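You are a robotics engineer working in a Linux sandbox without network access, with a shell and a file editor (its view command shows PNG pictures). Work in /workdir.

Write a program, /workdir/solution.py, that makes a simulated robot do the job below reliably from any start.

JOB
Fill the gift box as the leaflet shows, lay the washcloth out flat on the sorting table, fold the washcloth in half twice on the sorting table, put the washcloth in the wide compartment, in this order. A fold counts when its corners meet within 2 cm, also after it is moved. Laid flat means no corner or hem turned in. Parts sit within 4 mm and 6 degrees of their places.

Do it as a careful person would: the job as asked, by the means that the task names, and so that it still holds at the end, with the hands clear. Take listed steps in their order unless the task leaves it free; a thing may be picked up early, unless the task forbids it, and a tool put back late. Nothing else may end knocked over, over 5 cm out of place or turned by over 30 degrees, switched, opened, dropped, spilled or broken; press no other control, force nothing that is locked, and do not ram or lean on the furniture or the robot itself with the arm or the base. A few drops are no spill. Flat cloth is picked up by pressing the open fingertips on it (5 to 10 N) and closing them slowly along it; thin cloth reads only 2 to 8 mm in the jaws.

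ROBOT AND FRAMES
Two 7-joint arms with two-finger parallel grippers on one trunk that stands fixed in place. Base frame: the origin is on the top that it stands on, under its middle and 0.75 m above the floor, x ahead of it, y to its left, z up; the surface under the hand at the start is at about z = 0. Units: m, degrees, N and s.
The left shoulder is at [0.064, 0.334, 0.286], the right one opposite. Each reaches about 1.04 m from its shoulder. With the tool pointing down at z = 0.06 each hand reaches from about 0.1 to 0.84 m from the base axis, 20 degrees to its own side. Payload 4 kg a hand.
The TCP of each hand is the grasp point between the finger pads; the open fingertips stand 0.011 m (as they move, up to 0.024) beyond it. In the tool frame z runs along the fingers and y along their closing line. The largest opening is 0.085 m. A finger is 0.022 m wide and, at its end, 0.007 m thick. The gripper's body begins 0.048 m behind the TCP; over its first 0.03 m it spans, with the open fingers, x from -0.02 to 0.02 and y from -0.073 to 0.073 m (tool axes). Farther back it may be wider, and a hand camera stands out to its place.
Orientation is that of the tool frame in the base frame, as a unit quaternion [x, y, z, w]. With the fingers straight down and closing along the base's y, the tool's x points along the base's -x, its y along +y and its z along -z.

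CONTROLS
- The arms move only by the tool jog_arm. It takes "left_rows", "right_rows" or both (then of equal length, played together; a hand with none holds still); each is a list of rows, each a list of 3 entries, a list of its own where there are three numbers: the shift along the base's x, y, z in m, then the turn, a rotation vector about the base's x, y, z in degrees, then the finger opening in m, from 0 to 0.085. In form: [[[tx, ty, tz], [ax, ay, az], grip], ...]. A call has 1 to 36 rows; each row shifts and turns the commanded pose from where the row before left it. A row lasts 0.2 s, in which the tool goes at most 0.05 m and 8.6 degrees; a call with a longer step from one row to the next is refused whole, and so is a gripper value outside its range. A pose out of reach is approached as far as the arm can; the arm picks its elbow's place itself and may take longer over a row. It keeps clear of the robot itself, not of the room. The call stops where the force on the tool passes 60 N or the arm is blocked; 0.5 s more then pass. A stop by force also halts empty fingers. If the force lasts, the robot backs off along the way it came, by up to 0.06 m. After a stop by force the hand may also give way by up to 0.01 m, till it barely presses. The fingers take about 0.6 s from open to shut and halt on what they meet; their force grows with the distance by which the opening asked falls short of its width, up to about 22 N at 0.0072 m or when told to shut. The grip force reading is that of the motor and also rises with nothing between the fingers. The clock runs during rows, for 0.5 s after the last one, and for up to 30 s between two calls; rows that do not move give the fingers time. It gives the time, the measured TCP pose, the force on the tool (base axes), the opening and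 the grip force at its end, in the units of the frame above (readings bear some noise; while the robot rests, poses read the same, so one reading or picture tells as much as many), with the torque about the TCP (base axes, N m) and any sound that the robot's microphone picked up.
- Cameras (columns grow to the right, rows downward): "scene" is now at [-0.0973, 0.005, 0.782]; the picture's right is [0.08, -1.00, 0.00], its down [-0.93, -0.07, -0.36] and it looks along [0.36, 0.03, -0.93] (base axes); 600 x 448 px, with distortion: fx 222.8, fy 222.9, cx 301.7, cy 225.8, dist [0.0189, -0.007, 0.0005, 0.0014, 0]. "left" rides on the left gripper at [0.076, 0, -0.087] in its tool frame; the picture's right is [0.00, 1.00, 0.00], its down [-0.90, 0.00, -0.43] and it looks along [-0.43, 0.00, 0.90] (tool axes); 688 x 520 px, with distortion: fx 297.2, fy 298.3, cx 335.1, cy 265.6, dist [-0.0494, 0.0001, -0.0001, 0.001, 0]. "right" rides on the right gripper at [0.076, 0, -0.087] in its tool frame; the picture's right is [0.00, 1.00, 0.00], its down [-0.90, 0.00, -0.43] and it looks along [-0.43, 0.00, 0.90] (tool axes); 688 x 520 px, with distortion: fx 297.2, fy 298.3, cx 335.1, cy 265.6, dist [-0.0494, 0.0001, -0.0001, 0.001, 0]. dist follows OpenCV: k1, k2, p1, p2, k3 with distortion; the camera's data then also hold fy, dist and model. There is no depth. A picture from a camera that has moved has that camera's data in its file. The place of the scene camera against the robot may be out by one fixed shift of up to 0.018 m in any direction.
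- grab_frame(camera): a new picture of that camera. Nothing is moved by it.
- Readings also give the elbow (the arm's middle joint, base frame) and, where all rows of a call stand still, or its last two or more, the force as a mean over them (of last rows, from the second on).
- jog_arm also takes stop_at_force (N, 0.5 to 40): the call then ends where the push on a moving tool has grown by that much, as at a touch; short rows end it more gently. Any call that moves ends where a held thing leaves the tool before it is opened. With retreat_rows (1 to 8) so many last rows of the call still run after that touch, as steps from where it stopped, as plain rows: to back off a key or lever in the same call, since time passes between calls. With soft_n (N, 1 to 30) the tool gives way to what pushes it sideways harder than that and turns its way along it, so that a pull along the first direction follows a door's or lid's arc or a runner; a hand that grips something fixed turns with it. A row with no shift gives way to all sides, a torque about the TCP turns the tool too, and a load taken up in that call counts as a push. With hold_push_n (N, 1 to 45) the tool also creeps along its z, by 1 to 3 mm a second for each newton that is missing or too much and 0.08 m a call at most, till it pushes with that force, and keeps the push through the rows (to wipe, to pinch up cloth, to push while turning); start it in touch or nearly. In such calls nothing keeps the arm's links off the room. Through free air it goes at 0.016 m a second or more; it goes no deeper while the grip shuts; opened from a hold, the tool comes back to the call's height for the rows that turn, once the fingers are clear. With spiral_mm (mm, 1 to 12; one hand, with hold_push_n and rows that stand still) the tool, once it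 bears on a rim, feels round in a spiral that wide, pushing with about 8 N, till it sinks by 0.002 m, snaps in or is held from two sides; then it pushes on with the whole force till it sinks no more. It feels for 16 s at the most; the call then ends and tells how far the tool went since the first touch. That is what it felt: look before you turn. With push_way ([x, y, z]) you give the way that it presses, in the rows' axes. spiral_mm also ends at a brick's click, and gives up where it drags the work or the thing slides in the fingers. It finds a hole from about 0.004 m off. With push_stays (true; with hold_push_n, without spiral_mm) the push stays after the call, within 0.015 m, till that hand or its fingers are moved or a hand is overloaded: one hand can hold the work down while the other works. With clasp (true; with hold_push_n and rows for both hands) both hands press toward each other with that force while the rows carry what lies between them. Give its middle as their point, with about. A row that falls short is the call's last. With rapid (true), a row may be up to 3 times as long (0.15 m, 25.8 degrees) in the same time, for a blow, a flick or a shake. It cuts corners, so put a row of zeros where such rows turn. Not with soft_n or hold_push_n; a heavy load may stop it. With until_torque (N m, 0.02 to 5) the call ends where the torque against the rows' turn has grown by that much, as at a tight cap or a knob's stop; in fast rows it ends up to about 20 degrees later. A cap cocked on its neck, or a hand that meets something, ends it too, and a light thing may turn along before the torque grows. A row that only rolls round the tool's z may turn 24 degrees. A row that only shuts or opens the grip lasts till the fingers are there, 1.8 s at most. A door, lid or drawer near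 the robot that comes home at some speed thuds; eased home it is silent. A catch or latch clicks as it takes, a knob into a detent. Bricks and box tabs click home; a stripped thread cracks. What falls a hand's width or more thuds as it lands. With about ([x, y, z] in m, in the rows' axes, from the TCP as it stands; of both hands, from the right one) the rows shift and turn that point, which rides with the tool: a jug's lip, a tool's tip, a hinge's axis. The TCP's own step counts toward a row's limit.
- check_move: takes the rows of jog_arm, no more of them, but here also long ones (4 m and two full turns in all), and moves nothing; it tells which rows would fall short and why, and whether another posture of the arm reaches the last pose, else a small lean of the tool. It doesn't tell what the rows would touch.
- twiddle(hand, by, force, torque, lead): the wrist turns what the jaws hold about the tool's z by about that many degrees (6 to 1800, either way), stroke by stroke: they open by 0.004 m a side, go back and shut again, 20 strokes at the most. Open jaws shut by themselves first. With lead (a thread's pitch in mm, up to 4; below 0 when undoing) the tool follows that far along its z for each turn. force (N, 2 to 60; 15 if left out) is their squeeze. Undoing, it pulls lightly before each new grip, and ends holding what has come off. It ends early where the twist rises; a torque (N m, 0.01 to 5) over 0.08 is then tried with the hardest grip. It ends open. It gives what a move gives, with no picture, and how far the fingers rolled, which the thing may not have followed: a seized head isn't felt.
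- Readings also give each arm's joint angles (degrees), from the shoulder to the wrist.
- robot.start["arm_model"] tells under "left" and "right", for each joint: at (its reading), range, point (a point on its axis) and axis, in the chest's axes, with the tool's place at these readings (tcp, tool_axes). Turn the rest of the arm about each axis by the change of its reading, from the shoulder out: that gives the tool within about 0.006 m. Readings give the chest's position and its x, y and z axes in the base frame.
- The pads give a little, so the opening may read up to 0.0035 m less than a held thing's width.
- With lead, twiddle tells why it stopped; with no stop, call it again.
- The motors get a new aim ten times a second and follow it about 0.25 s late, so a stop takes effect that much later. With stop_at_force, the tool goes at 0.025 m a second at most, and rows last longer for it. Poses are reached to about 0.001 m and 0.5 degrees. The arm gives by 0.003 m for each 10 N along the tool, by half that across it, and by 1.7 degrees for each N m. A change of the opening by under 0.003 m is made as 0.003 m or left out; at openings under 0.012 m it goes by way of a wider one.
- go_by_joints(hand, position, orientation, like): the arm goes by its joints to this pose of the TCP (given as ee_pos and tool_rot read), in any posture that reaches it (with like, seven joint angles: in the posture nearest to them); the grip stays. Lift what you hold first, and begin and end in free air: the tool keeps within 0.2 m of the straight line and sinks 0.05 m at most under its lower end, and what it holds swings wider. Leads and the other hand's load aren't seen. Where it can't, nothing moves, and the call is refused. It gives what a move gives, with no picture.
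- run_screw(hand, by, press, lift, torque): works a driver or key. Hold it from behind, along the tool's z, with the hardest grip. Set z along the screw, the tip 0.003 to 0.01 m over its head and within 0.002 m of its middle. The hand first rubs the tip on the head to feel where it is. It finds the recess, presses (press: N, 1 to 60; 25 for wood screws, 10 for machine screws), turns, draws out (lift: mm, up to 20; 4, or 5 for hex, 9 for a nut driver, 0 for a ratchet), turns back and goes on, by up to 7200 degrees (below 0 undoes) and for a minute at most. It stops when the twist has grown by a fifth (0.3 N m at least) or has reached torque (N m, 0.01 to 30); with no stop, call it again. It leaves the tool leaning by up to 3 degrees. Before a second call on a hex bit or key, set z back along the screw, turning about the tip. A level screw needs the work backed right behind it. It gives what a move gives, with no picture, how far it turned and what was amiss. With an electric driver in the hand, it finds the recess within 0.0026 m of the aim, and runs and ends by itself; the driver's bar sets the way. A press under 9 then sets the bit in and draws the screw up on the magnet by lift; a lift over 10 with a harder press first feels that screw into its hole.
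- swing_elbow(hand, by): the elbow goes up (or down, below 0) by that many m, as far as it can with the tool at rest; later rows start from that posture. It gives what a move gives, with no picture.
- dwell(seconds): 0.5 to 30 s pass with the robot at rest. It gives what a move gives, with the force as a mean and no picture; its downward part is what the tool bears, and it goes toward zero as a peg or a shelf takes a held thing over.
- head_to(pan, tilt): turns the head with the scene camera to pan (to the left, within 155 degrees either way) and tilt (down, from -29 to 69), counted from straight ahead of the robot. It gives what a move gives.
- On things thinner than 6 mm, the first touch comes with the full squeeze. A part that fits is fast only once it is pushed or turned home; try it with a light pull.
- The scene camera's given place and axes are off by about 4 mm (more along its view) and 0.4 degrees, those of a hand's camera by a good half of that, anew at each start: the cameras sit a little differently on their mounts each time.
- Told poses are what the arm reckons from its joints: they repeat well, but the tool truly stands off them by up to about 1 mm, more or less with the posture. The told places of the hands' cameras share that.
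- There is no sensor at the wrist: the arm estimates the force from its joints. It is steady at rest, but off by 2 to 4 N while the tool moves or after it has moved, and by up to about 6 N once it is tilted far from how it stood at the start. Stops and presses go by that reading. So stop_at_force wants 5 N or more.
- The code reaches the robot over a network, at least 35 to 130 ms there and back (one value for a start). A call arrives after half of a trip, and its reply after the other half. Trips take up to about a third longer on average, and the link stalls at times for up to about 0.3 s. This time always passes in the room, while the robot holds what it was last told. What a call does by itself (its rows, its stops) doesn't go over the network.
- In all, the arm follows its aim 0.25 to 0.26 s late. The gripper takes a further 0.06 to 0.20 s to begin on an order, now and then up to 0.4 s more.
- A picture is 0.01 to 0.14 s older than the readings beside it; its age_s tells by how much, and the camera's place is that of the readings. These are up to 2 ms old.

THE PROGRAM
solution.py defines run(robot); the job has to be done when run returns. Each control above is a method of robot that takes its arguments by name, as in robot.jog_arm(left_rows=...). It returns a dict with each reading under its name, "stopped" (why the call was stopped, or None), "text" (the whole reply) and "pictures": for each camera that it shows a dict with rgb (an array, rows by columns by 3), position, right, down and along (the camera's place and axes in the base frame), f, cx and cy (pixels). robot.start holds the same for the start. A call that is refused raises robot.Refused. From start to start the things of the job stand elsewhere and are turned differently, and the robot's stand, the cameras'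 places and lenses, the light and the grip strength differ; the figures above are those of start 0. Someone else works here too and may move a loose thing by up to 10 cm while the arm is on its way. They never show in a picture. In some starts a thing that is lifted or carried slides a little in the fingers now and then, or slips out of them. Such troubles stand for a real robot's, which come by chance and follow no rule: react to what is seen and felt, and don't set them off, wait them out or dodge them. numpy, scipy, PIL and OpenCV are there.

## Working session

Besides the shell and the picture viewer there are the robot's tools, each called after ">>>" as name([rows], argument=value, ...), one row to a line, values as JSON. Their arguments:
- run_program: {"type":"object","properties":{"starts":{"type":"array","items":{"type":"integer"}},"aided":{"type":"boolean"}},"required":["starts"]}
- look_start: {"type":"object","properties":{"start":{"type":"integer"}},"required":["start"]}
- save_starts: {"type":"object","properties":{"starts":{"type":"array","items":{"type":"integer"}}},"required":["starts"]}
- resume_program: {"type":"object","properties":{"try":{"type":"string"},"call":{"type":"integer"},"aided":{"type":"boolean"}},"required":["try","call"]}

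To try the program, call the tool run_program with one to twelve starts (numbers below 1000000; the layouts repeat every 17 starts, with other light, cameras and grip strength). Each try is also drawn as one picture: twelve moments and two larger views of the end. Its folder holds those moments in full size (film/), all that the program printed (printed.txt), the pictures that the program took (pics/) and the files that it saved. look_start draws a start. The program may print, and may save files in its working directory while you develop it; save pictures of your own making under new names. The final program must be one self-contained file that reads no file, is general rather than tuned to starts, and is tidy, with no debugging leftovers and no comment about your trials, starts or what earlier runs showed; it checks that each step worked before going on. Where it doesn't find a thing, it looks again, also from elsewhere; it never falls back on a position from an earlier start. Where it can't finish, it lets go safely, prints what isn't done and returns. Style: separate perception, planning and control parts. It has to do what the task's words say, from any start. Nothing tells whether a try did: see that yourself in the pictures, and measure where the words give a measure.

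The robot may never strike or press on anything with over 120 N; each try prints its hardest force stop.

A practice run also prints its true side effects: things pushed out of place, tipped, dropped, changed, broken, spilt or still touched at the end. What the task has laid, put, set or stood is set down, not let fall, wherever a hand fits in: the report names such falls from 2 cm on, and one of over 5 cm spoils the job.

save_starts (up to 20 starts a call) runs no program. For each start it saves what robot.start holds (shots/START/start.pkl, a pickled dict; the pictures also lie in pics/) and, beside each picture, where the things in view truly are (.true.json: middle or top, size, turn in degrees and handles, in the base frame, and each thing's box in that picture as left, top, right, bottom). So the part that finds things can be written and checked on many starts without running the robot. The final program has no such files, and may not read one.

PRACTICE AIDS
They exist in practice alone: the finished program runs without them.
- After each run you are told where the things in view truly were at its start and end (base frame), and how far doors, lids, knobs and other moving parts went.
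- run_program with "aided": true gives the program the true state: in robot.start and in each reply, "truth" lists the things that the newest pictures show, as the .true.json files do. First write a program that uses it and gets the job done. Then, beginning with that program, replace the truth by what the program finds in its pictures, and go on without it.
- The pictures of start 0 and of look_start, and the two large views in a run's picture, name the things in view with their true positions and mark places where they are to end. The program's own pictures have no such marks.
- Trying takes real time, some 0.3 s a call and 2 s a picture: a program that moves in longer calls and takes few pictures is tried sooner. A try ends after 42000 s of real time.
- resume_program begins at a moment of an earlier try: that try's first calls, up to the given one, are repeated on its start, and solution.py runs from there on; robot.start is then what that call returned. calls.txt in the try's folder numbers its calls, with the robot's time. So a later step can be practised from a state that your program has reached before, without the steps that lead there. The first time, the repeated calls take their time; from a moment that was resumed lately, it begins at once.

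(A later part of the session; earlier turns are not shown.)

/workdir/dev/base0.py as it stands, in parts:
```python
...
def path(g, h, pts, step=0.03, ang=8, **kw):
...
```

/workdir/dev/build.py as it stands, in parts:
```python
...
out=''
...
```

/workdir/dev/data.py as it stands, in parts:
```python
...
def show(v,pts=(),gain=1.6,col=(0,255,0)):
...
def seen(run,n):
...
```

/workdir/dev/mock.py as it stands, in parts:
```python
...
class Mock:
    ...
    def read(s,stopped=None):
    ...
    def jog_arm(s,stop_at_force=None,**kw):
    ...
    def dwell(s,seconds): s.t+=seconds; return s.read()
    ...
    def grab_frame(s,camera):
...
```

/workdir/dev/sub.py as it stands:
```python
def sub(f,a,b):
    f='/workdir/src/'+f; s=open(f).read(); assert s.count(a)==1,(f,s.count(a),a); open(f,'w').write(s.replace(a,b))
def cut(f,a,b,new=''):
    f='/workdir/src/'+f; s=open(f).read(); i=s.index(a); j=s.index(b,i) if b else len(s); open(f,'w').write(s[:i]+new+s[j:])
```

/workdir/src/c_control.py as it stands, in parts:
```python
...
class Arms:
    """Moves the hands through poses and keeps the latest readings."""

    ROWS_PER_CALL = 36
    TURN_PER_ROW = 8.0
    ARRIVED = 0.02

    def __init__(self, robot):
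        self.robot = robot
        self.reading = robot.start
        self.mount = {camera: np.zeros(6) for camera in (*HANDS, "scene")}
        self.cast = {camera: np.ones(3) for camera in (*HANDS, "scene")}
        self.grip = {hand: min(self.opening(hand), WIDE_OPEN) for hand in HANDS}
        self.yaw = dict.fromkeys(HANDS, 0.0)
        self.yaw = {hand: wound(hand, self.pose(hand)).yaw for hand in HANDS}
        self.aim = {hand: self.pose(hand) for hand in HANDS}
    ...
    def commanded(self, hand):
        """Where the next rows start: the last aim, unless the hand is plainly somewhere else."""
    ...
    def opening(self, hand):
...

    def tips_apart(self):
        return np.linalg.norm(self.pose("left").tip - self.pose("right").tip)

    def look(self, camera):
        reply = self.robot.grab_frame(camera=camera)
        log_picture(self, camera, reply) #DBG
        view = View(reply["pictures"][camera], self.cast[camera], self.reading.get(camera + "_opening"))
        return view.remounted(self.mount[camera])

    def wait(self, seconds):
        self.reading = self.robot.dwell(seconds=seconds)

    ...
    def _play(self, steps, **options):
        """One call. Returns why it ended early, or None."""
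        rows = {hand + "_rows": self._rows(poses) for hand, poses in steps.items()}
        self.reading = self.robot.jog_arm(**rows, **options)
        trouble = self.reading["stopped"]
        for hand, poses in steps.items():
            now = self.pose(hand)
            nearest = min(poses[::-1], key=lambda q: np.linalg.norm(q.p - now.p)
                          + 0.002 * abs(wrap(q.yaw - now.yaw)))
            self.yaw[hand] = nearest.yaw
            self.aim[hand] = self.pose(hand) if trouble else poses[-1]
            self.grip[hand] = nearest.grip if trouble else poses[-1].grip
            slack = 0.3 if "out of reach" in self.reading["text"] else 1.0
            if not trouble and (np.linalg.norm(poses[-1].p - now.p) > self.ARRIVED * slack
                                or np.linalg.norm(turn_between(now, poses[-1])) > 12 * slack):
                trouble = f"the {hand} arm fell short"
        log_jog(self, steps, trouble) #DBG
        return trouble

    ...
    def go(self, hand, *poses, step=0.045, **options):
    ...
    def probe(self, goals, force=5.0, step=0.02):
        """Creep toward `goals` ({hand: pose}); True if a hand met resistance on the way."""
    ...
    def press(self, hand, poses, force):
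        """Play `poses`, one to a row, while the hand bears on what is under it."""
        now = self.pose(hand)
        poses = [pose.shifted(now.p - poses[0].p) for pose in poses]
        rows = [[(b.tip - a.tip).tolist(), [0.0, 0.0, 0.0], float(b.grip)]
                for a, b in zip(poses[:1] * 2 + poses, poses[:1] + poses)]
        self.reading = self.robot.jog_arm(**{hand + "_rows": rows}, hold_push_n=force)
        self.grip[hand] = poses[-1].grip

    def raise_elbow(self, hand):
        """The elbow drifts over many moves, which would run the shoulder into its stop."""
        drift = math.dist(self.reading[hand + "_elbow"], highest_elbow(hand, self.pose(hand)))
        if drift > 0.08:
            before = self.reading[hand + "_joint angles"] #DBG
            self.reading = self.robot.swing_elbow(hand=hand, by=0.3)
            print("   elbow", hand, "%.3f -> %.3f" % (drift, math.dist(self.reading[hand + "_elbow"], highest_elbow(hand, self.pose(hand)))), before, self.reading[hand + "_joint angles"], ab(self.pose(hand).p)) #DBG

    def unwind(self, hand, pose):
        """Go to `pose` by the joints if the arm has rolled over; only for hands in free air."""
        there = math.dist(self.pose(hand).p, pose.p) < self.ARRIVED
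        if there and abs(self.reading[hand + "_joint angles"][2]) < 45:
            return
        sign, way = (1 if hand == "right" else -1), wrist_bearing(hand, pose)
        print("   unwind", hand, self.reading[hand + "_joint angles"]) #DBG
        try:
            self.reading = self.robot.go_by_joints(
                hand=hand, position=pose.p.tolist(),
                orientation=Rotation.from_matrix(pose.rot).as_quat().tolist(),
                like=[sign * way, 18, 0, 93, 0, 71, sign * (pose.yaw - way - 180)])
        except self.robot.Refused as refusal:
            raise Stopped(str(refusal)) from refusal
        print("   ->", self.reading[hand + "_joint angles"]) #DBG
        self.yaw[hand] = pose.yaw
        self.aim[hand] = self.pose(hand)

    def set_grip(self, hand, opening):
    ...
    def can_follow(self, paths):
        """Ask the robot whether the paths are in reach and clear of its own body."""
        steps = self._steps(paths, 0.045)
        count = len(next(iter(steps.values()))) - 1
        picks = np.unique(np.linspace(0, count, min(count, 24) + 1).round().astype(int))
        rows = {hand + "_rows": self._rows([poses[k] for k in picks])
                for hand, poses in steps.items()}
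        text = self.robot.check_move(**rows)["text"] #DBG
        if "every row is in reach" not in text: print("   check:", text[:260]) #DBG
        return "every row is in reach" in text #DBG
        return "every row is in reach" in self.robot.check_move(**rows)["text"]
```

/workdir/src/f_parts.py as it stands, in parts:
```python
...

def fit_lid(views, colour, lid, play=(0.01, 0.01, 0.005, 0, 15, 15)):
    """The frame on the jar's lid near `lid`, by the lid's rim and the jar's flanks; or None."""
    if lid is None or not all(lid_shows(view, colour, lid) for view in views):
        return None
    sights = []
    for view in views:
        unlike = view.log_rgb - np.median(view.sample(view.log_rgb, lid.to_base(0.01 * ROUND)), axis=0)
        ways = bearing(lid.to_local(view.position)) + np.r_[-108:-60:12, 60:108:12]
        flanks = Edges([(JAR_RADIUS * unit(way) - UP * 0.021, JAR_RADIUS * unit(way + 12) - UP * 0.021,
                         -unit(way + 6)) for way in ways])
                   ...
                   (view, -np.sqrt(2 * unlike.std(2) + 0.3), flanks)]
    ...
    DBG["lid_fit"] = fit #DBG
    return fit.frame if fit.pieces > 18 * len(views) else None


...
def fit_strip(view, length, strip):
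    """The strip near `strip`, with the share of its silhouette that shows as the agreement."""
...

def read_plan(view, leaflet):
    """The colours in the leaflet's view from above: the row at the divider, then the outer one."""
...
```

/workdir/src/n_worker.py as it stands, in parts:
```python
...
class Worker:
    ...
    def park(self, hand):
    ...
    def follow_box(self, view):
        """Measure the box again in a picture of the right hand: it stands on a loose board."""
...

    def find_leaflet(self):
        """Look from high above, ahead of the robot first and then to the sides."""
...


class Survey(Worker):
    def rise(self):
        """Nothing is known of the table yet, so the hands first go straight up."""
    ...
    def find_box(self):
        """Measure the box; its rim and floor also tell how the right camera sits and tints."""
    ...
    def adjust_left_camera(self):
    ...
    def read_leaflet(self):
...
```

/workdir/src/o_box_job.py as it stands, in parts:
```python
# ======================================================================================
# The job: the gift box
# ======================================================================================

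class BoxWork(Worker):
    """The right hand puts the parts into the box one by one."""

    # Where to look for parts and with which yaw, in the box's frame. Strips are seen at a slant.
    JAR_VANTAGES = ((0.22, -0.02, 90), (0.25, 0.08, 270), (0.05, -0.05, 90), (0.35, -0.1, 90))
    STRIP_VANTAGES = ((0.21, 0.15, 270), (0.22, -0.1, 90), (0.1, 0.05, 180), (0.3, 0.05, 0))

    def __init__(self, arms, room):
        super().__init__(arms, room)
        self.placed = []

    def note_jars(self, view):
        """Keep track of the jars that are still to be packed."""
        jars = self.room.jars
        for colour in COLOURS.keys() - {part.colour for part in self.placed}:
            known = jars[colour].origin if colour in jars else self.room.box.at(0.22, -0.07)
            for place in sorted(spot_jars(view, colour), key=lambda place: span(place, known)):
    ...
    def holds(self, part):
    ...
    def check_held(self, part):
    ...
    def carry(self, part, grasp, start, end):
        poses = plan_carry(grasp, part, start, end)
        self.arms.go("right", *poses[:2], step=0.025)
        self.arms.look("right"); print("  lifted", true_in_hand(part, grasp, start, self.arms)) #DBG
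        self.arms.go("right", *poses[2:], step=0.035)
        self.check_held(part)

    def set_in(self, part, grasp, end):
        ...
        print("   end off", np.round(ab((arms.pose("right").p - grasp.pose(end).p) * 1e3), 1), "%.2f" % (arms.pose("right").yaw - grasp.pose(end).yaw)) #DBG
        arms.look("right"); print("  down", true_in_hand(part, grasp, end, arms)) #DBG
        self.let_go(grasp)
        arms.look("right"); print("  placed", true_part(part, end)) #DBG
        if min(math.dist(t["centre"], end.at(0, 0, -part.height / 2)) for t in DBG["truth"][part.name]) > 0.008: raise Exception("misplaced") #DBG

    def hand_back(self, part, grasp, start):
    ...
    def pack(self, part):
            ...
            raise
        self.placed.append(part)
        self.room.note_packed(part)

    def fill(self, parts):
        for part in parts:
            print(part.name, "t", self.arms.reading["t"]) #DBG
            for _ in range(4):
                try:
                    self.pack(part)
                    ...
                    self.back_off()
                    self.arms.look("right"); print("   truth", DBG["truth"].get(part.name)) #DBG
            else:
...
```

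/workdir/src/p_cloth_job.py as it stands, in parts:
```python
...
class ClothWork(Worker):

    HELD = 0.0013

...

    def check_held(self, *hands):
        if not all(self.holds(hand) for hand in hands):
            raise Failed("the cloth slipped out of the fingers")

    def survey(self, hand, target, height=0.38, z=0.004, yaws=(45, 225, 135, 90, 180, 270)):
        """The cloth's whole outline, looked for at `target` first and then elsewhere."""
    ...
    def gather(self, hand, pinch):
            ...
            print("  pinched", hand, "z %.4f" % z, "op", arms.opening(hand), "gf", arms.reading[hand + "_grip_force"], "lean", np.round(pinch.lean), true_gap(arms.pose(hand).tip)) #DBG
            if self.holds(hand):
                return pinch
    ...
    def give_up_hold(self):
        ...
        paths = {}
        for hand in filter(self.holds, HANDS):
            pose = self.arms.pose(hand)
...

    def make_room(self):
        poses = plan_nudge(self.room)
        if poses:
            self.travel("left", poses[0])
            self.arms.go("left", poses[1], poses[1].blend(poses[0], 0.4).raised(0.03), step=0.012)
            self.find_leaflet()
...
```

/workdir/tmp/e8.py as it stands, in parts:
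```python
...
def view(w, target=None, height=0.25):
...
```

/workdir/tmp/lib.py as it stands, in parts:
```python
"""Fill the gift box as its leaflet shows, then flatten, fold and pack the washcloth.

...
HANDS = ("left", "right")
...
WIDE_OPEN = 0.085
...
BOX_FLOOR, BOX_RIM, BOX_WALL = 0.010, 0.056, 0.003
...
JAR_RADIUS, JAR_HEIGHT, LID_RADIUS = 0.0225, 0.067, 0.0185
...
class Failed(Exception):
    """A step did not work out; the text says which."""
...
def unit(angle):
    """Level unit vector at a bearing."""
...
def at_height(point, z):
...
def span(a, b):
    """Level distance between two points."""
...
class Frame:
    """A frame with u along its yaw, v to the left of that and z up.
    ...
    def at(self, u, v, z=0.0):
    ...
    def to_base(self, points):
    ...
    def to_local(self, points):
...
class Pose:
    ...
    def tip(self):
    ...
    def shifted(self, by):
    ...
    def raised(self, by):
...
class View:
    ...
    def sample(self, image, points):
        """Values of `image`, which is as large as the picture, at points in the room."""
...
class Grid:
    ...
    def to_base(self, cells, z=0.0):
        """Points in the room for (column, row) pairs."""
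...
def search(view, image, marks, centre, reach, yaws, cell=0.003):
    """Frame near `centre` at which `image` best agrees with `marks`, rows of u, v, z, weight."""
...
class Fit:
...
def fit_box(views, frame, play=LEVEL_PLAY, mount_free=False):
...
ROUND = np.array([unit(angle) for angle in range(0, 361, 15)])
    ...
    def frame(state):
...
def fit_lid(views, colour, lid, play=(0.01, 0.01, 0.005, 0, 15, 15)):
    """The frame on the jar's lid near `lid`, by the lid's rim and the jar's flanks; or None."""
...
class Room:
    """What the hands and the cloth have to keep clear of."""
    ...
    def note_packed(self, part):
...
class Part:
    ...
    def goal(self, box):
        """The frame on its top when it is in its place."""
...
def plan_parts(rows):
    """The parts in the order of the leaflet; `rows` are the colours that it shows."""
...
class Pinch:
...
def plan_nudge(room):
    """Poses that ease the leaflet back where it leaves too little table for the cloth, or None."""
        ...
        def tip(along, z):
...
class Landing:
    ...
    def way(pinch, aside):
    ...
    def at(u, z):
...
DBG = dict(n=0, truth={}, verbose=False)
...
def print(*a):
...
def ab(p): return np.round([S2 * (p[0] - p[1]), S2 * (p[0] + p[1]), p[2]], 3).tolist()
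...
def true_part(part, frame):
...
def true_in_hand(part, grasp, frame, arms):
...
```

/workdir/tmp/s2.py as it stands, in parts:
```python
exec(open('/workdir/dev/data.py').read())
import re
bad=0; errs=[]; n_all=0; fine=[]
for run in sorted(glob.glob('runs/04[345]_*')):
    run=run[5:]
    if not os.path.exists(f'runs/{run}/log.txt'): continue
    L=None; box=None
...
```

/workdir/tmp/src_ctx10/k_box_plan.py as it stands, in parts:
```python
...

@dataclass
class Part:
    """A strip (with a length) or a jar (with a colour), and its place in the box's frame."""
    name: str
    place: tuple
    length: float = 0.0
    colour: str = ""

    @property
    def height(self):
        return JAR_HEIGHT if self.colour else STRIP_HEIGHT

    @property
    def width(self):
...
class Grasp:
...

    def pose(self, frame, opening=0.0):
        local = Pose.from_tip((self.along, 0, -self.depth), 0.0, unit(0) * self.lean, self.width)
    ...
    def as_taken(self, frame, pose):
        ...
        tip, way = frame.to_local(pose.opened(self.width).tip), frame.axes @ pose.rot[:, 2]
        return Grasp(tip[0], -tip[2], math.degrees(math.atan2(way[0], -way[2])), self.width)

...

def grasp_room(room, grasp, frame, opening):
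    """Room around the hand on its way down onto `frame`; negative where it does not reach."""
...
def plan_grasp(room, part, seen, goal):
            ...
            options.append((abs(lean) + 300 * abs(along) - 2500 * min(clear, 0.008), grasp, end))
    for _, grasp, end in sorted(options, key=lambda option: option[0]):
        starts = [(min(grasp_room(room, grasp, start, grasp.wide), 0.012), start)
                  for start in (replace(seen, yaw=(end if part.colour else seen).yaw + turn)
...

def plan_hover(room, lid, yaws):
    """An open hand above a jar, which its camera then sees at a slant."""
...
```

View /workdir/tmp/m.jpg

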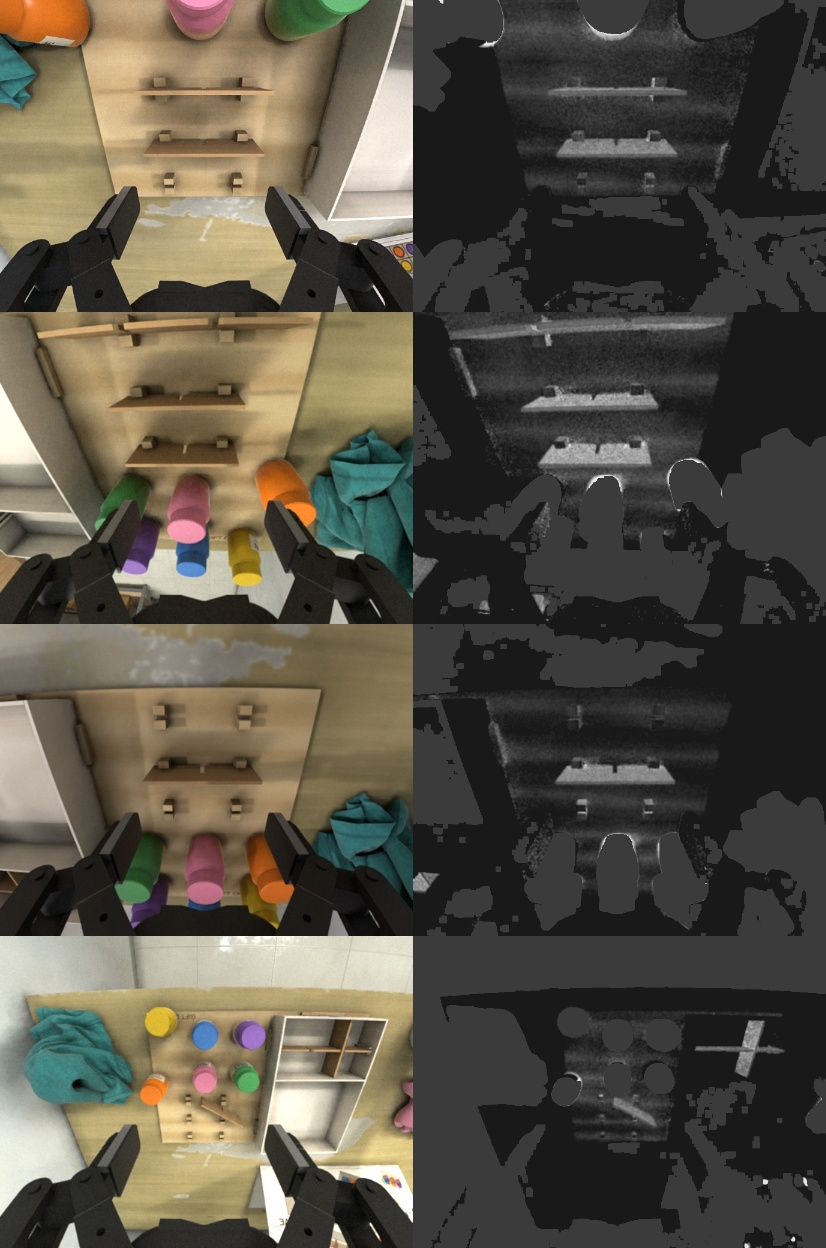

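```bash
cd /workdir; cat > tmp/s3.py <<'EOF'
exec(open('/workdir/dev/data.py').read())
import re
E=[]; ims=[]; S=[]
for run in sorted(glob.glob('runs/04[345]_*')):
    run=run[5:]
    if not os.path.exists(f'runs/{run}/log.txt'): continue
    box=None
    for line in open(f'runs/{run}/log.txt'):
        m=re.search(r'\] (\w+ (strip|jar)) t',line)
        if m: name=m[1]
        m=re.match(r'\[(\d+)\]\s+placed ',line)
        if not m: continue
        v=seen(run,int(m[1])); v.opening=0.042 if 'jar' in name else 0.013
        if 'gift box' in v.T: B=v.T['gift box'][0]; box=Frame(at_height(B['centre'],0),B['yaw'])
        fb=fit_box([v],box)
        t=min(v.T[name],key=lambda t:span(t['centre'],v.position))
        if 'jar' in name:
            top=Frame(at_height(t['centre'],BOX_FLOOR+JAR_HEIGHT)+[0.002,-0.002,0],0.0)
            lid=fit_lid([v],name.split()[0],top,(0.01,0.01,0,0,0,0))
            if lid is None or fb is None: print(run,m[1],name,'none',fb and fb.pieces,DBG['lid_fit'].pieces); ims.append(show(v,top.to_base(ROUND*LID_RADIUS))); continue
            E.append(np.r_[(fb.frame.to_local(lid.origin)-box.to_local(t['centre']))[:2],(box.to_local(lid.origin)-box.to_local(t['centre']))[:2]]*1e3)
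        else:
            f=Frame(at_height(t['centre'],0.05),t['yaw']); L=t['size'][0]
            pts=f.to_base([(x,0,-0.003) for x in np.linspace(0.008-L/2,L/2-0.008,20)])
            vis=v.sample(v.past_fingers,pts)>0.99
            S.append((name[0],vis.sum(),round(float(np.percentile(v.sample(v.brown,pts)[vis],15)),2), fb and fb.pieces))
            if len(S) in (1,2,3,20,21): ims.append(show(v,pts))
E=np.array(E); np.set_printoptions(precision=2); print(len(E),E.mean(0),E.std(0),abs(E).max(0)); print([(a,int(b),c,d) for a,b,c,d in S])
ims=ims[:9]; ims+= [ims[0]*0]*(-len(ims)%3)
cv2.imwrite('tmp/m.jpg',cv2.resize(np.vstack([np.hstack(ims[i:i+3]) for i in range(0,len(ims),3)]),None,fx=0.6,fy=0.6))
EOF
python3 tmp/s3.py
```

```text
043_start0 67 purple jar none 35 16
043_start3 41 pink jar none 80 18
043_start3 66 purple jar none 96 17
044_start100 40 yellow jar none 85 18
044_start102 72 purple jar none 33 17
045_start103 68 purple jar none 34 16
045_start106 54 green jar none 92 18
045_start107 55 purple jar none 33 16
045_start107 62 orange jar none 41 18
045_start110 61 purple jar none 31 15
045_start111 55 purple jar none 33 16
045_start112 60 purple jar none 36 17
62 [-0.38 -0.37 -0.53 -0.67] [0.64 0.51 0.8  0.73] [1.66 1.78 2.35 2.83]
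[('l', 15, 0.15, 76), ('s', 20, 0.11, 54), ('s', 20, 0.14, 58), ('l', 17, 0.12, 80), ('s', 20, 0.15, 70), ('s', 20, 0.15, 65), ('l', 15, 0.15, 77), ('s', 20, 0.14, 54), ('s', 13, 0.14, 36), ('l', 15, 0.14, 77), ('s', 20, 0.15, 62), ('s', 13, 0.13, 39), ('l', 14, 0.14, 72), ('s', 20, 0.11, 62), ('l', 15, 0.14, 72), ('s', 19, 0.13, 65), ('s', 13, 0.14, 39), ('l', 16, 0.14, 75), ('s', 14, 0.13, 80), ('s', 20, 0.14, 73), ('l', 17, 0.13, 73), ('s', 15, 0.11, 76), ('s', 20, 0.15, 73), ('l', 15, 0.13, 73), ('s', 20, 0.14, 62), ('s', 14, 0.15, 40), ('l', 14, 0.15, 70), ('s', 20, 0.15, 64), ('s', 13, 0.14, 38), ('l', 14, 0.13, 73), ('s', 20, 0.12, 54), ('s', 13, 0.14, 39), ('l', 14, 0.12, 71), ('s', 20, 0.15, 63), ('s', 14, 0.14, 38), ('l', 15, 0.16, 71), ('s', 20, 0.12, 62), ('s', 13, 0.12, 39)]
```

View /workdir/tmp/m.jpg

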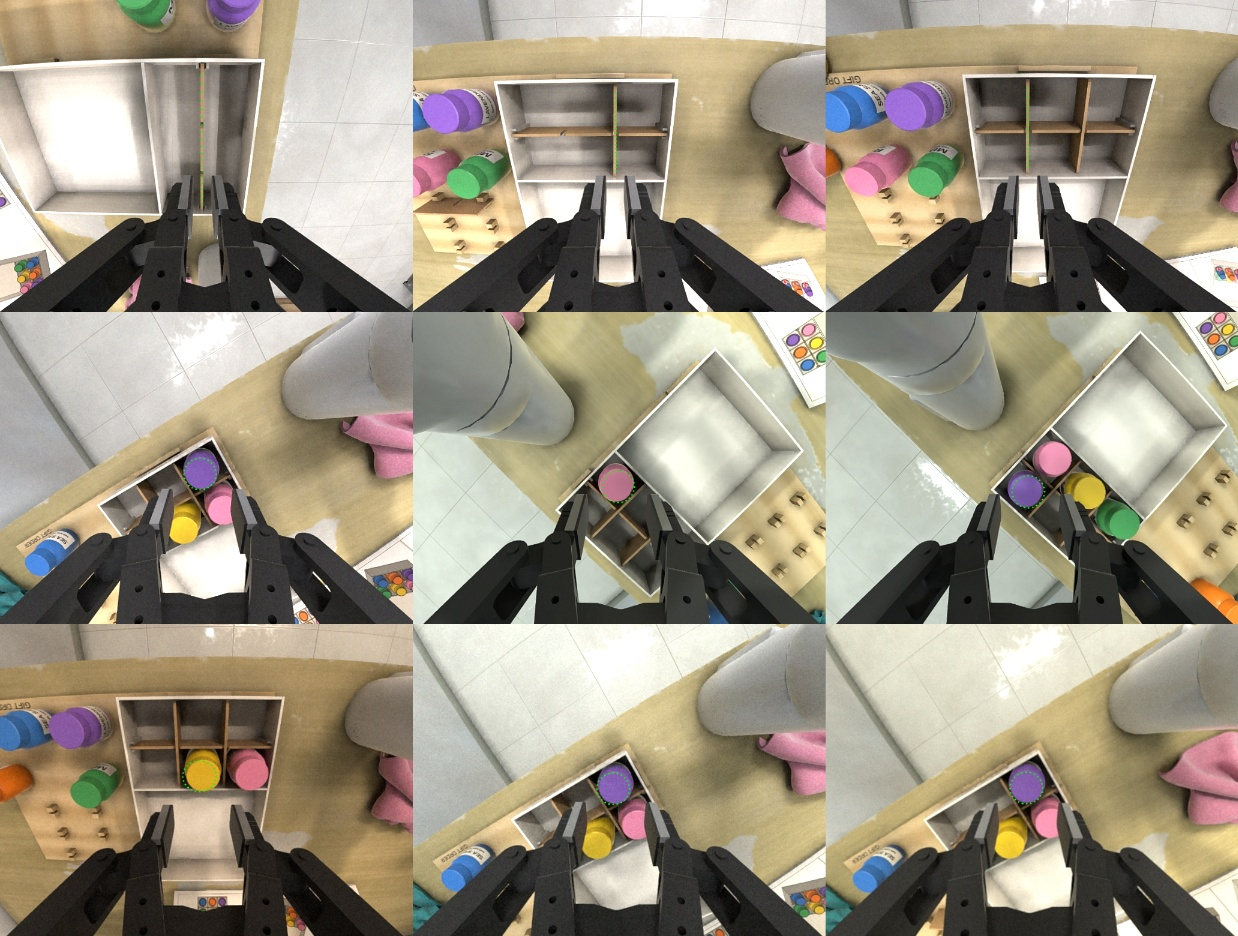

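```bash
cd /workdir; cat > tmp/ed.py <<'EOF'
import sys; sys.path.insert(0, '/workdir/dev')
from sub import *
sub('f_parts.py', 'def fit_lid(views, colour, lid, play=(0.01, 0.01, 0.005, 0, 15, 15)):', 'def fit_lid(views, colour, lid, play=(0.01, 0.01, 0.005, 0, 15, 15), least=18):')
sub('f_parts.py', 'fit.pieces > 18 * len(views)', 'fit.pieces > least * len(views)')
sub('f_parts.py', 'def read_plan(', '''def off_place(view, part, goal):
    """How far a packed part stands from `goal`; infinite if it does not show there."""
    if part.colour:
        found = fit_lid([view], part.colour, goal, (0.01, 0.01, 0, 0, 0, 0), least=10)
        return span(found.origin, goal.origin) if found else math.inf
    fit = fit_strip(view, part.length, goal)
    DBG["strip_fit"] = fit #DBG
    return abs(goal.to_local(fit.frame.origin)[1]) if fit.agreement > 0.35 else math.inf


def read_plan(''')
EOF
python3 tmp/ed.py; cat > tmp/s3.py <<'EOF'
exec(open('/workdir/dev/data.py').read())
import re
for run in sorted(glob.glob('runs/04[345]_*')):
    run=run[5:]
    if not os.path.exists(f'runs/{run}/log.txt'): continue
    box=None; k=0; out=[]
    for line in open(f'runs/{run}/log.txt'):
        m=re.search(r'\] (\w+ (strip|jar)) t',line)
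        if m: name=m[1]
        m=re.match(r'\[(\d+)\]\s+placed ',line)
        if not m or 'jar' in name: continue
        v=seen(run,int(m[1])); v.opening=0.013; k+=1
        if 'gift box' in v.T: B=v.T['gift box'][0]; box=Frame(at_height(B['centre'],0),B['yaw'])
        fb=fit_box([v],box); parts=plan_parts([])
        for j,p in enumerate(parts):
            d=off_place(v,p,p.goal(fb.frame)); out.append('%s%.1f/%.2f'%('=' if j==k-1 else '+' if j<k else '-',d*1e3,DBG['strip_fit'].agreement))
        out.append('|')
    print(run[-4:],*out)
EOF
python3 tmp/s3.py
```

```text
art0 =0.1/0.61 -inf/0.30 -inf/0.15 | +0.3/0.79 =inf/0.35 -inf/0.15 | +0.3/0.82 +0.5/1.00 =2.8/0.55 |
art3 =0.0/0.61 -inf/0.15 -inf/0.10 | +0.1/0.86 =inf/0.25 -inf/0.15 | +0.1/0.93 +0.4/1.00 =0.0/0.55 |
t100 =inf/0.14 -inf/0.25 -inf/0.15 | +0.2/0.86 =inf/0.35 -inf/0.20 | +0.5/0.82 +0.5/0.45 =0.9/0.45 |
t101
t102 =inf/0.32 -inf/0.10 -inf/0.10 | +0.1/0.82 =3.5/0.55 -inf/0.20 | +0.3/0.82 +0.1/0.45 =inf/0.10 |
t103 =0.5/0.36 -inf/0.20 -inf/0.15 | +0.0/0.86 =1.8/0.45 -inf/0.15 |
t104 =0.5/0.57 -inf/0.15 -inf/0.10 | +0.3/0.79 =inf/0.10 -inf/0.15 | +0.2/0.86 +0.5/0.45 =inf/0.00 |
t105 =inf/0.04 -inf/0.15 -inf/0.15 | +inf/0.25 =inf/0.30 -inf/0.15 | +0.1/0.82 +0.5/0.95 =4.8/0.65 |
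t106 =inf/0.11 -inf/0.10 -inf/0.05 | +inf/0.29 =inf/0.20 -inf/0.05 | +0.8/0.82 +0.3/1.00 =inf/0.35 |
t107 =inf/0.18 -inf/0.25 -inf/0.10 | +0.2/0.82 =1.6/0.40 -inf/0.15 | +0.1/0.82 +0.3/0.45 =inf/0.00 |
t108
t109 =inf/0.32 -inf/0.05 -inf/0.15 | +0.4/0.79 =5.4/0.70 -inf/0.15 | +0.5/0.82 +1.1/0.40 =inf/0.35 |
t110 =inf/0.32 -inf/0.05 -inf/0.10 | +0.0/0.82 =0.4/0.40 -inf/0.15 | +0.1/0.79 +0.5/0.40 =inf/0.35 |
t111 =inf/0.29 -inf/0.15 -inf/0.10 | +0.3/0.82 =5.9/0.50 -inf/0.25 | +0.5/0.82 +0.9/0.45 =inf/0.20 |
t112 =inf/0.21 -inf/0.15 -inf/0.10 | +0.2/0.82 =5.1/0.55 -inf/0.15 | +0.4/0.75 +0.5/0.45 =inf/0.30 |
```

```bash
cd /workdir; cat > tmp/ed.py <<'EOF'
import sys; sys.path.insert(0, '/workdir/dev')
from sub import *
cut('f_parts.py', 'def off_place', 'def read_plan(', '''def strip_stands(view, length, strip):
    """Whether, seen at a slant, the card's brown ends where the top of `strip` is."""
    side, along = np.sign(strip.to_local(view.position)[1]), np.linspace(-0.45, 0.45, 25) * length
    face, behind = (strip.to_base([(u, side * v, z) for u in along]) for v, z in ((0.002, -0.004), (-0.005, 0)))
    seen = view.sample(view.past_fingers, face) > 0.99
    DBG["stands"] = (seen.sum(), seen.any() and np.median((view.sample(view.brown, face) - view.sample(view.brown, behind))[seen])) #DBG
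    return seen.any() and np.median((view.sample(view.brown, face) - view.sample(view.brown, behind))[seen]) > 0.04


def jar_stands(view, colour, lid):
    """Whether the jar's lid shows within the tolerance of `lid`."""
    found = fit_lid([view], colour, lid, (0.01, 0.01, 0, 0, 0, 0), least=10)
    DBG["stands"] = found and np.round(lid.to_local(found.origin) * 1e3, 1) #DBG
    return found is not None and span(found.origin, lid.origin) < 0.0033


''')
s=open('/workdir/tmp/s3.py').read()
s=s.replace("d=off_place(v,p,p.goal(fb.frame)); out.append('%s%.1f/%.2f'%('=' if j==k-1 else '+' if j<k else '-',d*1e3,DBG['strip_fit'].agreement))","d=strip_stands(v,p.length,p.goal(fb.frame)); out.append('%s%d/%.2f'%('=' if j==k-1 else '+' if j<k else '-',*DBG['stands']))")
open('/workdir/tmp/s3.py','w').write(s)
EOF
python3 tmp/ed.py; python3 tmp/s3.py
```

```text
art0 =19/0.02 -25/0.00 -25/0.00 | +25/0.10 =25/0.05 -25/0.00 | +25/0.10 +25/0.15 =25/0.06 |
art3 =21/0.02 -25/0.00 -25/0.00 | +25/0.12 =25/0.05 -25/0.00 | +25/0.11 +25/0.13 =25/0.03 |
t100 =19/0.02 -25/0.00 -25/0.00 | +25/0.10 =25/0.05 -25/0.00 | +25/0.11 +17/0.14 =16/0.02 |
t101
t102 =19/0.04 -25/0.00 -25/0.00 | +25/0.10 =25/0.03 -25/0.00 | +25/0.10 +18/0.13 =17/0.02 |
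t103 =18/0.03 -25/0.00 -25/0.00 | +25/0.10 =25/0.07 -25/0.00 |
t104 =18/0.00 -25/0.00 -25/0.00 | +25/0.08 =24/0.01 -25/0.00 | +25/0.10 +17/0.13 =17/0.04 |
t105 =21/0.00 -25/0.00 -25/0.00 | +25/0.02 =17/0.00 -18/0.00 | +25/0.11 +25/0.12 =25/0.04 |
t106 =21/0.00 -25/0.00 -25/0.00 | +25/0.01 =18/0.06 -19/0.00 | +25/0.11 +25/0.13 =25/0.06 |
t107 =19/0.03 -25/0.00 -25/0.00 | +25/0.10 =25/0.04 -25/0.00 | +25/0.12 +19/0.16 =17/0.02 |
t108
t109 =18/0.00 -25/0.00 -25/0.00 | +25/0.11 =25/0.00 -25/0.00 | +25/0.12 +17/0.16 =16/0.00 |
t110 =18/0.02 -25/0.00 -25/0.00 | +25/0.10 =25/0.07 -25/0.00 | +25/0.11 +18/0.16 =17/0.05 |
t111 =18/0.00 -25/0.00 -25/0.00 | +25/0.10 =25/0.00 -25/0.00 | +25/0.11 +17/0.12 =17/0.01 |
t112 =19/0.00 -25/0.00 -25/0.00 | +25/0.11 =25/0.01 -25/0.00 | +25/0.12 +18/0.16 =17/0.00 |
```

```bash
cd /workdir; cat > tmp/ed.py <<'EOF'
import sys; sys.path.insert(0, '/workdir/dev')
from sub import *
# control: refusals
sub('c_control.py', '''    def look(self, camera):
        reply = self.robot.grab_frame(camera=camera)
''', '''    def _call(self, control, **arguments):
        try:
            return getattr(self.robot, control)(**arguments)
        except self.robot.Refused as refusal:
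            raise Failed(f"{control} was refused: {refusal}") from refusal

    def look(self, camera):
        reply = self._call("grab_frame", camera=camera)
''')
sub('c_control.py', 'self.robot.dwell(seconds=seconds)', 'self._call("dwell", seconds=seconds)')
sub('c_control.py', 'self.robot.jog_arm(**rows, **options)', 'self._call("jog_arm", **rows, **options)')
sub('c_control.py', 'self.robot.jog_arm(**{hand', 'self._call("jog_arm", **{hand')
sub('c_control.py', 'self.robot.swing_elbow(hand=hand, by=0.3)', 'self._call("swing_elbow", hand=hand, by=0.3)')
cut('c_control.py', '        try:\n            self.reading = self.robot.go_by_joints', '        print("   ->"', '''        self.reading = self._call("go_by_joints", hand=hand, position=pose.p.tolist(),
                                  orientation=Rotation.from_matrix(pose.rot).as_quat().tolist(),
                                  like=[sign * way, 18, 0, 93, 0, 71, sign * (pose.yaw - way - 180)])
''')
cut('c_control.py', '        text = self.robot.check_move', None, '''        text = self._call("check_move", **rows)["text"]
        if "every row is in reach" not in text: print("   check:", text[:260]) #DBG
        return "every row is in reach" in text


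''')
sub('c_control.py', '''    def tips_apart(self):''', '''    def grips_something(self, hand):
        return self.grip[hand] == 0 and self.opening(hand) > self.THINNEST

    def tips_apart(self):''')
sub('c_control.py', '''    ARRIVED = 0.02
''', '''    ARRIVED = 0.02
    THINNEST = 0.0013
''')
cut('p_cloth_job.py', '    HELD = 0.0013', '    def survey', '''    def check_held(self, *hands):
        if not all(map(self.arms.grips_something, hands)):
            raise Failed("the cloth slipped out of the fingers")

''')
sub('p_cloth_job.py', 'if self.holds(hand):', 'if arms.grips_something(hand):')
sub('p_cloth_job.py', 'filter(self.holds, HANDS)', 'filter(self.arms.grips_something, HANDS)')
sub('p_cloth_job.py', '''    def make_room(self):
        poses = plan_nudge(self.room)
''', '''    def make_room(self):
        self.park("right")
        self.find_leaflet()
        poses = plan_nudge(self.room)
''')

# grasp with a narrower opening where there is little room
cut('k_box_plan.py', '@dataclass\nclass Grasp', '    def pose(self, frame', '''@dataclass
class Grasp:
    """The right hand on a part: fingertips `along` its u and `depth` under its top, leant along u.

    The fingers come onto the part `wide` open.
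    """
    along: float
    depth: float
    lean: float
    width: float
    wide: float = WIDE_OPEN

''')
cut('k_box_plan.py', '        return Grasp(tip[0]', 'def grasp_room', '''        return replace(self, along=tip[0], depth=-tip[2], lean=math.degrees(math.atan2(way[0], -way[2])))

    @property
    def loose(self):
        """The opening with which the fingers let go of the part."""
        return max(0.013, self.width + 0.005)


''')
sub('k_box_plan.py', '''    for _, grasp, end in sorted(options, key=lambda option: option[0]):
        starts =''', '''    options.sort(key=lambda option: option[0])
    for wide, (_, grasp, end) in itertools.product((0.01 + 1.2 * part.width, 0.007 + part.width), options[:60]):
        grasp = replace(grasp, wide=max(wide, grasp.loose))
        starts =''')
sub('k_box_plan.py', 'def plan_hover', '''def plan_aside(pose, box, side):
    """From above a strip, a step toward the box's middle (1) or away from it (-1) to see its face."""
    across = unit(pose.yaw + 90)
    return pose.shifted(across * math.copysign(0.035, side * across @ (box.origin - pose.p)))


def plan_hover''')

sub('o_box_job.py', '''        if min(math.dist(t["centre"], end.at(0, 0, -part.height / 2)) for t in DBG["truth"][part.name]) > 0.008: raise Exception("misplaced") #DBG
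''', '')
sub('o_box_job.py', '''        arms.look("right"); print("  placed", true_part(part, end)) #DBG
''', '''
    def check_place(self, part):
        """Look at the part from where the hand has drawn back to, and from two more places."""
        above = self.arms.commanded("right")
        for side in (0, 1, -1) if part.colour else (1, -1):
            if side:
                self.arms.go("right", plan_aside(above, self.room.box, side))
            view = self.arms.look("right")
            self.follow_box(view)
            goal = part.goal(self.room.box)
            stands = jar_stands(view, part.colour, goal) if part.colour else strip_stands(view, part.length, goal)
            print("  placed", true_part(part, goal), stands, DBG["stands"]) #DBG
            if stands:
                return
        raise Failed("it does not stand in its place")
''')
sub('o_box_job.py', '''        self.placed.append(part)
        self.room.note_packed(part)
''', '''        self.room.note_packed(part)
        self.check_place(part)
        self.placed.append(part)
''')
sub('o_box_job.py', '''    def fill(self, parts):
        for part in parts:''', '''    def fill(self, parts):
        self.park("left")
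        for part in parts:''')
sub('o_box_job.py', 'for _ in range(4):\n                try:', 'for _ in range(5):\n                try:')
sub('o_box_job.py', '''print("   truth", DBG["truth"].get(part.name)) #DBG''', '''print("   truth", [(ab(t["centre"]), t["yaw"] + 45, t["tilt"]) for t in DBG["truth"].get(part.name)]) #DBG''')
sub('o_box_job.py', '''        self.arms.go("right", *poses[:2], step=0.025)
        self.arms.look("right"); print("  lifted", true_in_hand(part, grasp, start, self.arms)) #DBG
''', '''        self.arms.go("right", *poses[:2], step=0.025)
''')
sub('o_box_job.py', '''        arms.look("right"); print("  down", true_in_hand(part, grasp, end, arms)) #DBG
''', '')
sub('n_worker.py', '''    def find_leaflet(self):''', '''    def let_down(self):
        """Set down whatever the hands still hold right where they are, and raise them."""
        for hand in HANDS:
            with suppress(Failed):
                pose = self.arms.pose(hand)
                if self.arms.grips_something(hand):
                    self.arms.probe({hand: pose.raised(-pose.tip[2])})
                    self.arms.set_grip(hand, min(self.arms.opening(hand) + 0.015, WIDE_OPEN))
                pose = self.arms.pose(hand)
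                self.arms.go(hand, pose.raised(max(0.0, 0.2 - pose.p[2])))

    def find_leaflet(self):''')
open('/workdir/src/z_main.py', 'w').write('''# ======================================================================================
# The whole job
# ======================================================================================

def run(robot):
    arms, room = Arms(robot), Room()
    survey, box, cloth = Survey(arms, room), BoxWork(arms, room), ClothWork(arms, room)
    left_to_do = ["fill the gift box", "lay the washcloth flat, fold it twice and put it in the box"]
    try:
        box.fill(plan_parts(survey.explore(box.look_around)))
        del left_to_do[0]
        print("BOX DONE", arms.reading["t"]) #DBG
        cloth.pack()
        print("Done: the box is filled and the folded washcloth lies in its wide compartment.")
    except Exception as trouble:
        import traceback; print(traceback.format_exc()[-900:]) #DBG
        print(f"Not done: {'; '.join(left_to_do)} ({trouble}).")
    survey.let_down()
    print("end", arms.reading["t"]) #DBG
''')
s = open('/workdir/src/n_worker.py').read().rstrip('\n') + '''

    def explore(self, look_at_parts):
        """Find everything on the table; returns the rows of jars that the leaflet shows."""
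        for tries_left in (2, 1, 0):
            try:
                self.rise()
                self.find_leaflet()
                self.park("left")
                self.find_box()
                look_at_parts()
                self.adjust_left_camera()
                return self.read_leaflet()
            except Failed as trouble:
                if not tries_left:
                    raise
                print("Looking around once more:", trouble)


'''
open('/workdir/src/n_worker.py', 'w').write(s)
EOF
python3 tmp/ed.py; grep -n "holds\b" src/p_cloth_job.py; python3 dev/build.py final tmp/final.py; python3 -c "
import ast,sys
src=open('/workdir/tmp/final.py').read(); compile(src,'f','exec'); print(len(src.split('\n')), max(map(len,src.split('\n'))))"; cat dev/build.py; ls tmp/mock; cat tmp/lay17.py
```

```text
255:        """The outline and its corner near `expected`, seen by a hand that holds the cloth up."""
2361 115
"""build.py [final | runfile]: join src/*.py into solution.py"""
import sys,glob,re
mode=sys.argv[1] if len(sys.argv)>1 else 'dev'
out=''
for f in sorted(glob.glob('/workdir/src/*.py')):
    n=f.split('/')[-1]
    if n.startswith('y_') and mode=='final': continue
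    if n.startswith('z_') and mode not in('final','dev'): continue
    out+=open(f).read()
if mode=='final': out=''.join(l for l in out.splitlines(True) if '#DBG' not in l)
elif mode=='-': out+=sys.stdin.read()
elif mode!='dev': out+=open(mode).read()
open(sys.argv[2] if len(sys.argv)>2 else '/workdir/solution.py','w').write(out.rstrip('\n')+'\n')
compile(out,'solution.py','exec')
log.txt
v001.pkl
v001.png
v002.pkl
v002.png
v003.pkl
v003.png
v004.pkl
v004.png
v005.pkl
v005.png
v006.pkl
v006.png
v007.pkl
v007.png
v008.pkl
v008.png
v009.pkl
v009.png
v010.pkl
v010.png
v011.pkl
v011.png
import sys,re,pickle,collections; sys.path.insert(0,'/workdir'); sys.path.insert(0,'/workdir/dev')
import solution; from solution import *
from layouts import truth
def room_of(s):
    T=truth(s); room=Room(); L=T['gift leaflet'][0]
    room.leaflet=Frame(at_height(L['centre'],0)-unit(L['yaw']+90)*0.0965,L['yaw'])
    B=T['gift box'][0] if 'gift box' in T else dict(centre=[0.327,-0.419,0],yaw=-45)
    room.box=Frame(at_height(B['centre'],0),B['yaw'])
    u,v,_=room.leaflet.to_local(SHOULDER['right']); by=min(0.038,v+POST_RADIUS+CLOTH_SIDE+0.052)
    if by>=0.008: room.leaflet=room.leaflet.moved([0,by,0])
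    return room,by
def footb(room,a):
    o,u=np.array(ab(room.leaflet.origin)),np.array(ab(unit(room.leaflet.yaw)*100))
    return o[1]+(a-o[0])*u[1]/u[0]
if __name__=='__main__':
  solution.print=lambda *a:None
  for s in range(17):
    room,by=room_of(s); sp=plan_spread(room); st=plan_strip(room,sp); lane=plan_lane(room)
    out=''
    for off in ((0,0),(-0.02,0.01),(0.025,0)):
        lower={h:st.at(side*CLOTH_SIDE/2+off[0],-side*off[1]) for h,side in SIDE.items()}
        for h,l in first_fold_landings(lower,st).items():
            try: p=l.approach(room,h); q=l.release(room,h); out+=' %.0f/%.0f'%(max(np.linalg.norm(x.lean) for x in p),np.linalg.norm(q[0].lean))
            except Failed: out+=' FAIL'
        try: pn=plan_second_fold(room,st.at(0.135+off[0],0.068),st.yaw); out+=' L%.0f'%np.linalg.norm(pn[0].lean) if pn else ' sl%.0f'%(1e3*span(*[p.p for p in plan_slide(room,Frame(st.at(off[0],0.068),st.yaw),st.at(0.135+off[0],0.068))[::5]]))
        except Failed: out+=' FAIL2'
        try: pn,ps,_=plan_stow(room,Frame(st.at(0.033+off[0],0.068),st.yaw),(0.14,0.135)); out+=' S'
        except Failed: out+=' FAIL3'
        out+=' |'
    print(s,'sp',ab(sp.origin)[:2],round(sp.yaw+45),'st',ab(st.origin)[:2],out)
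```

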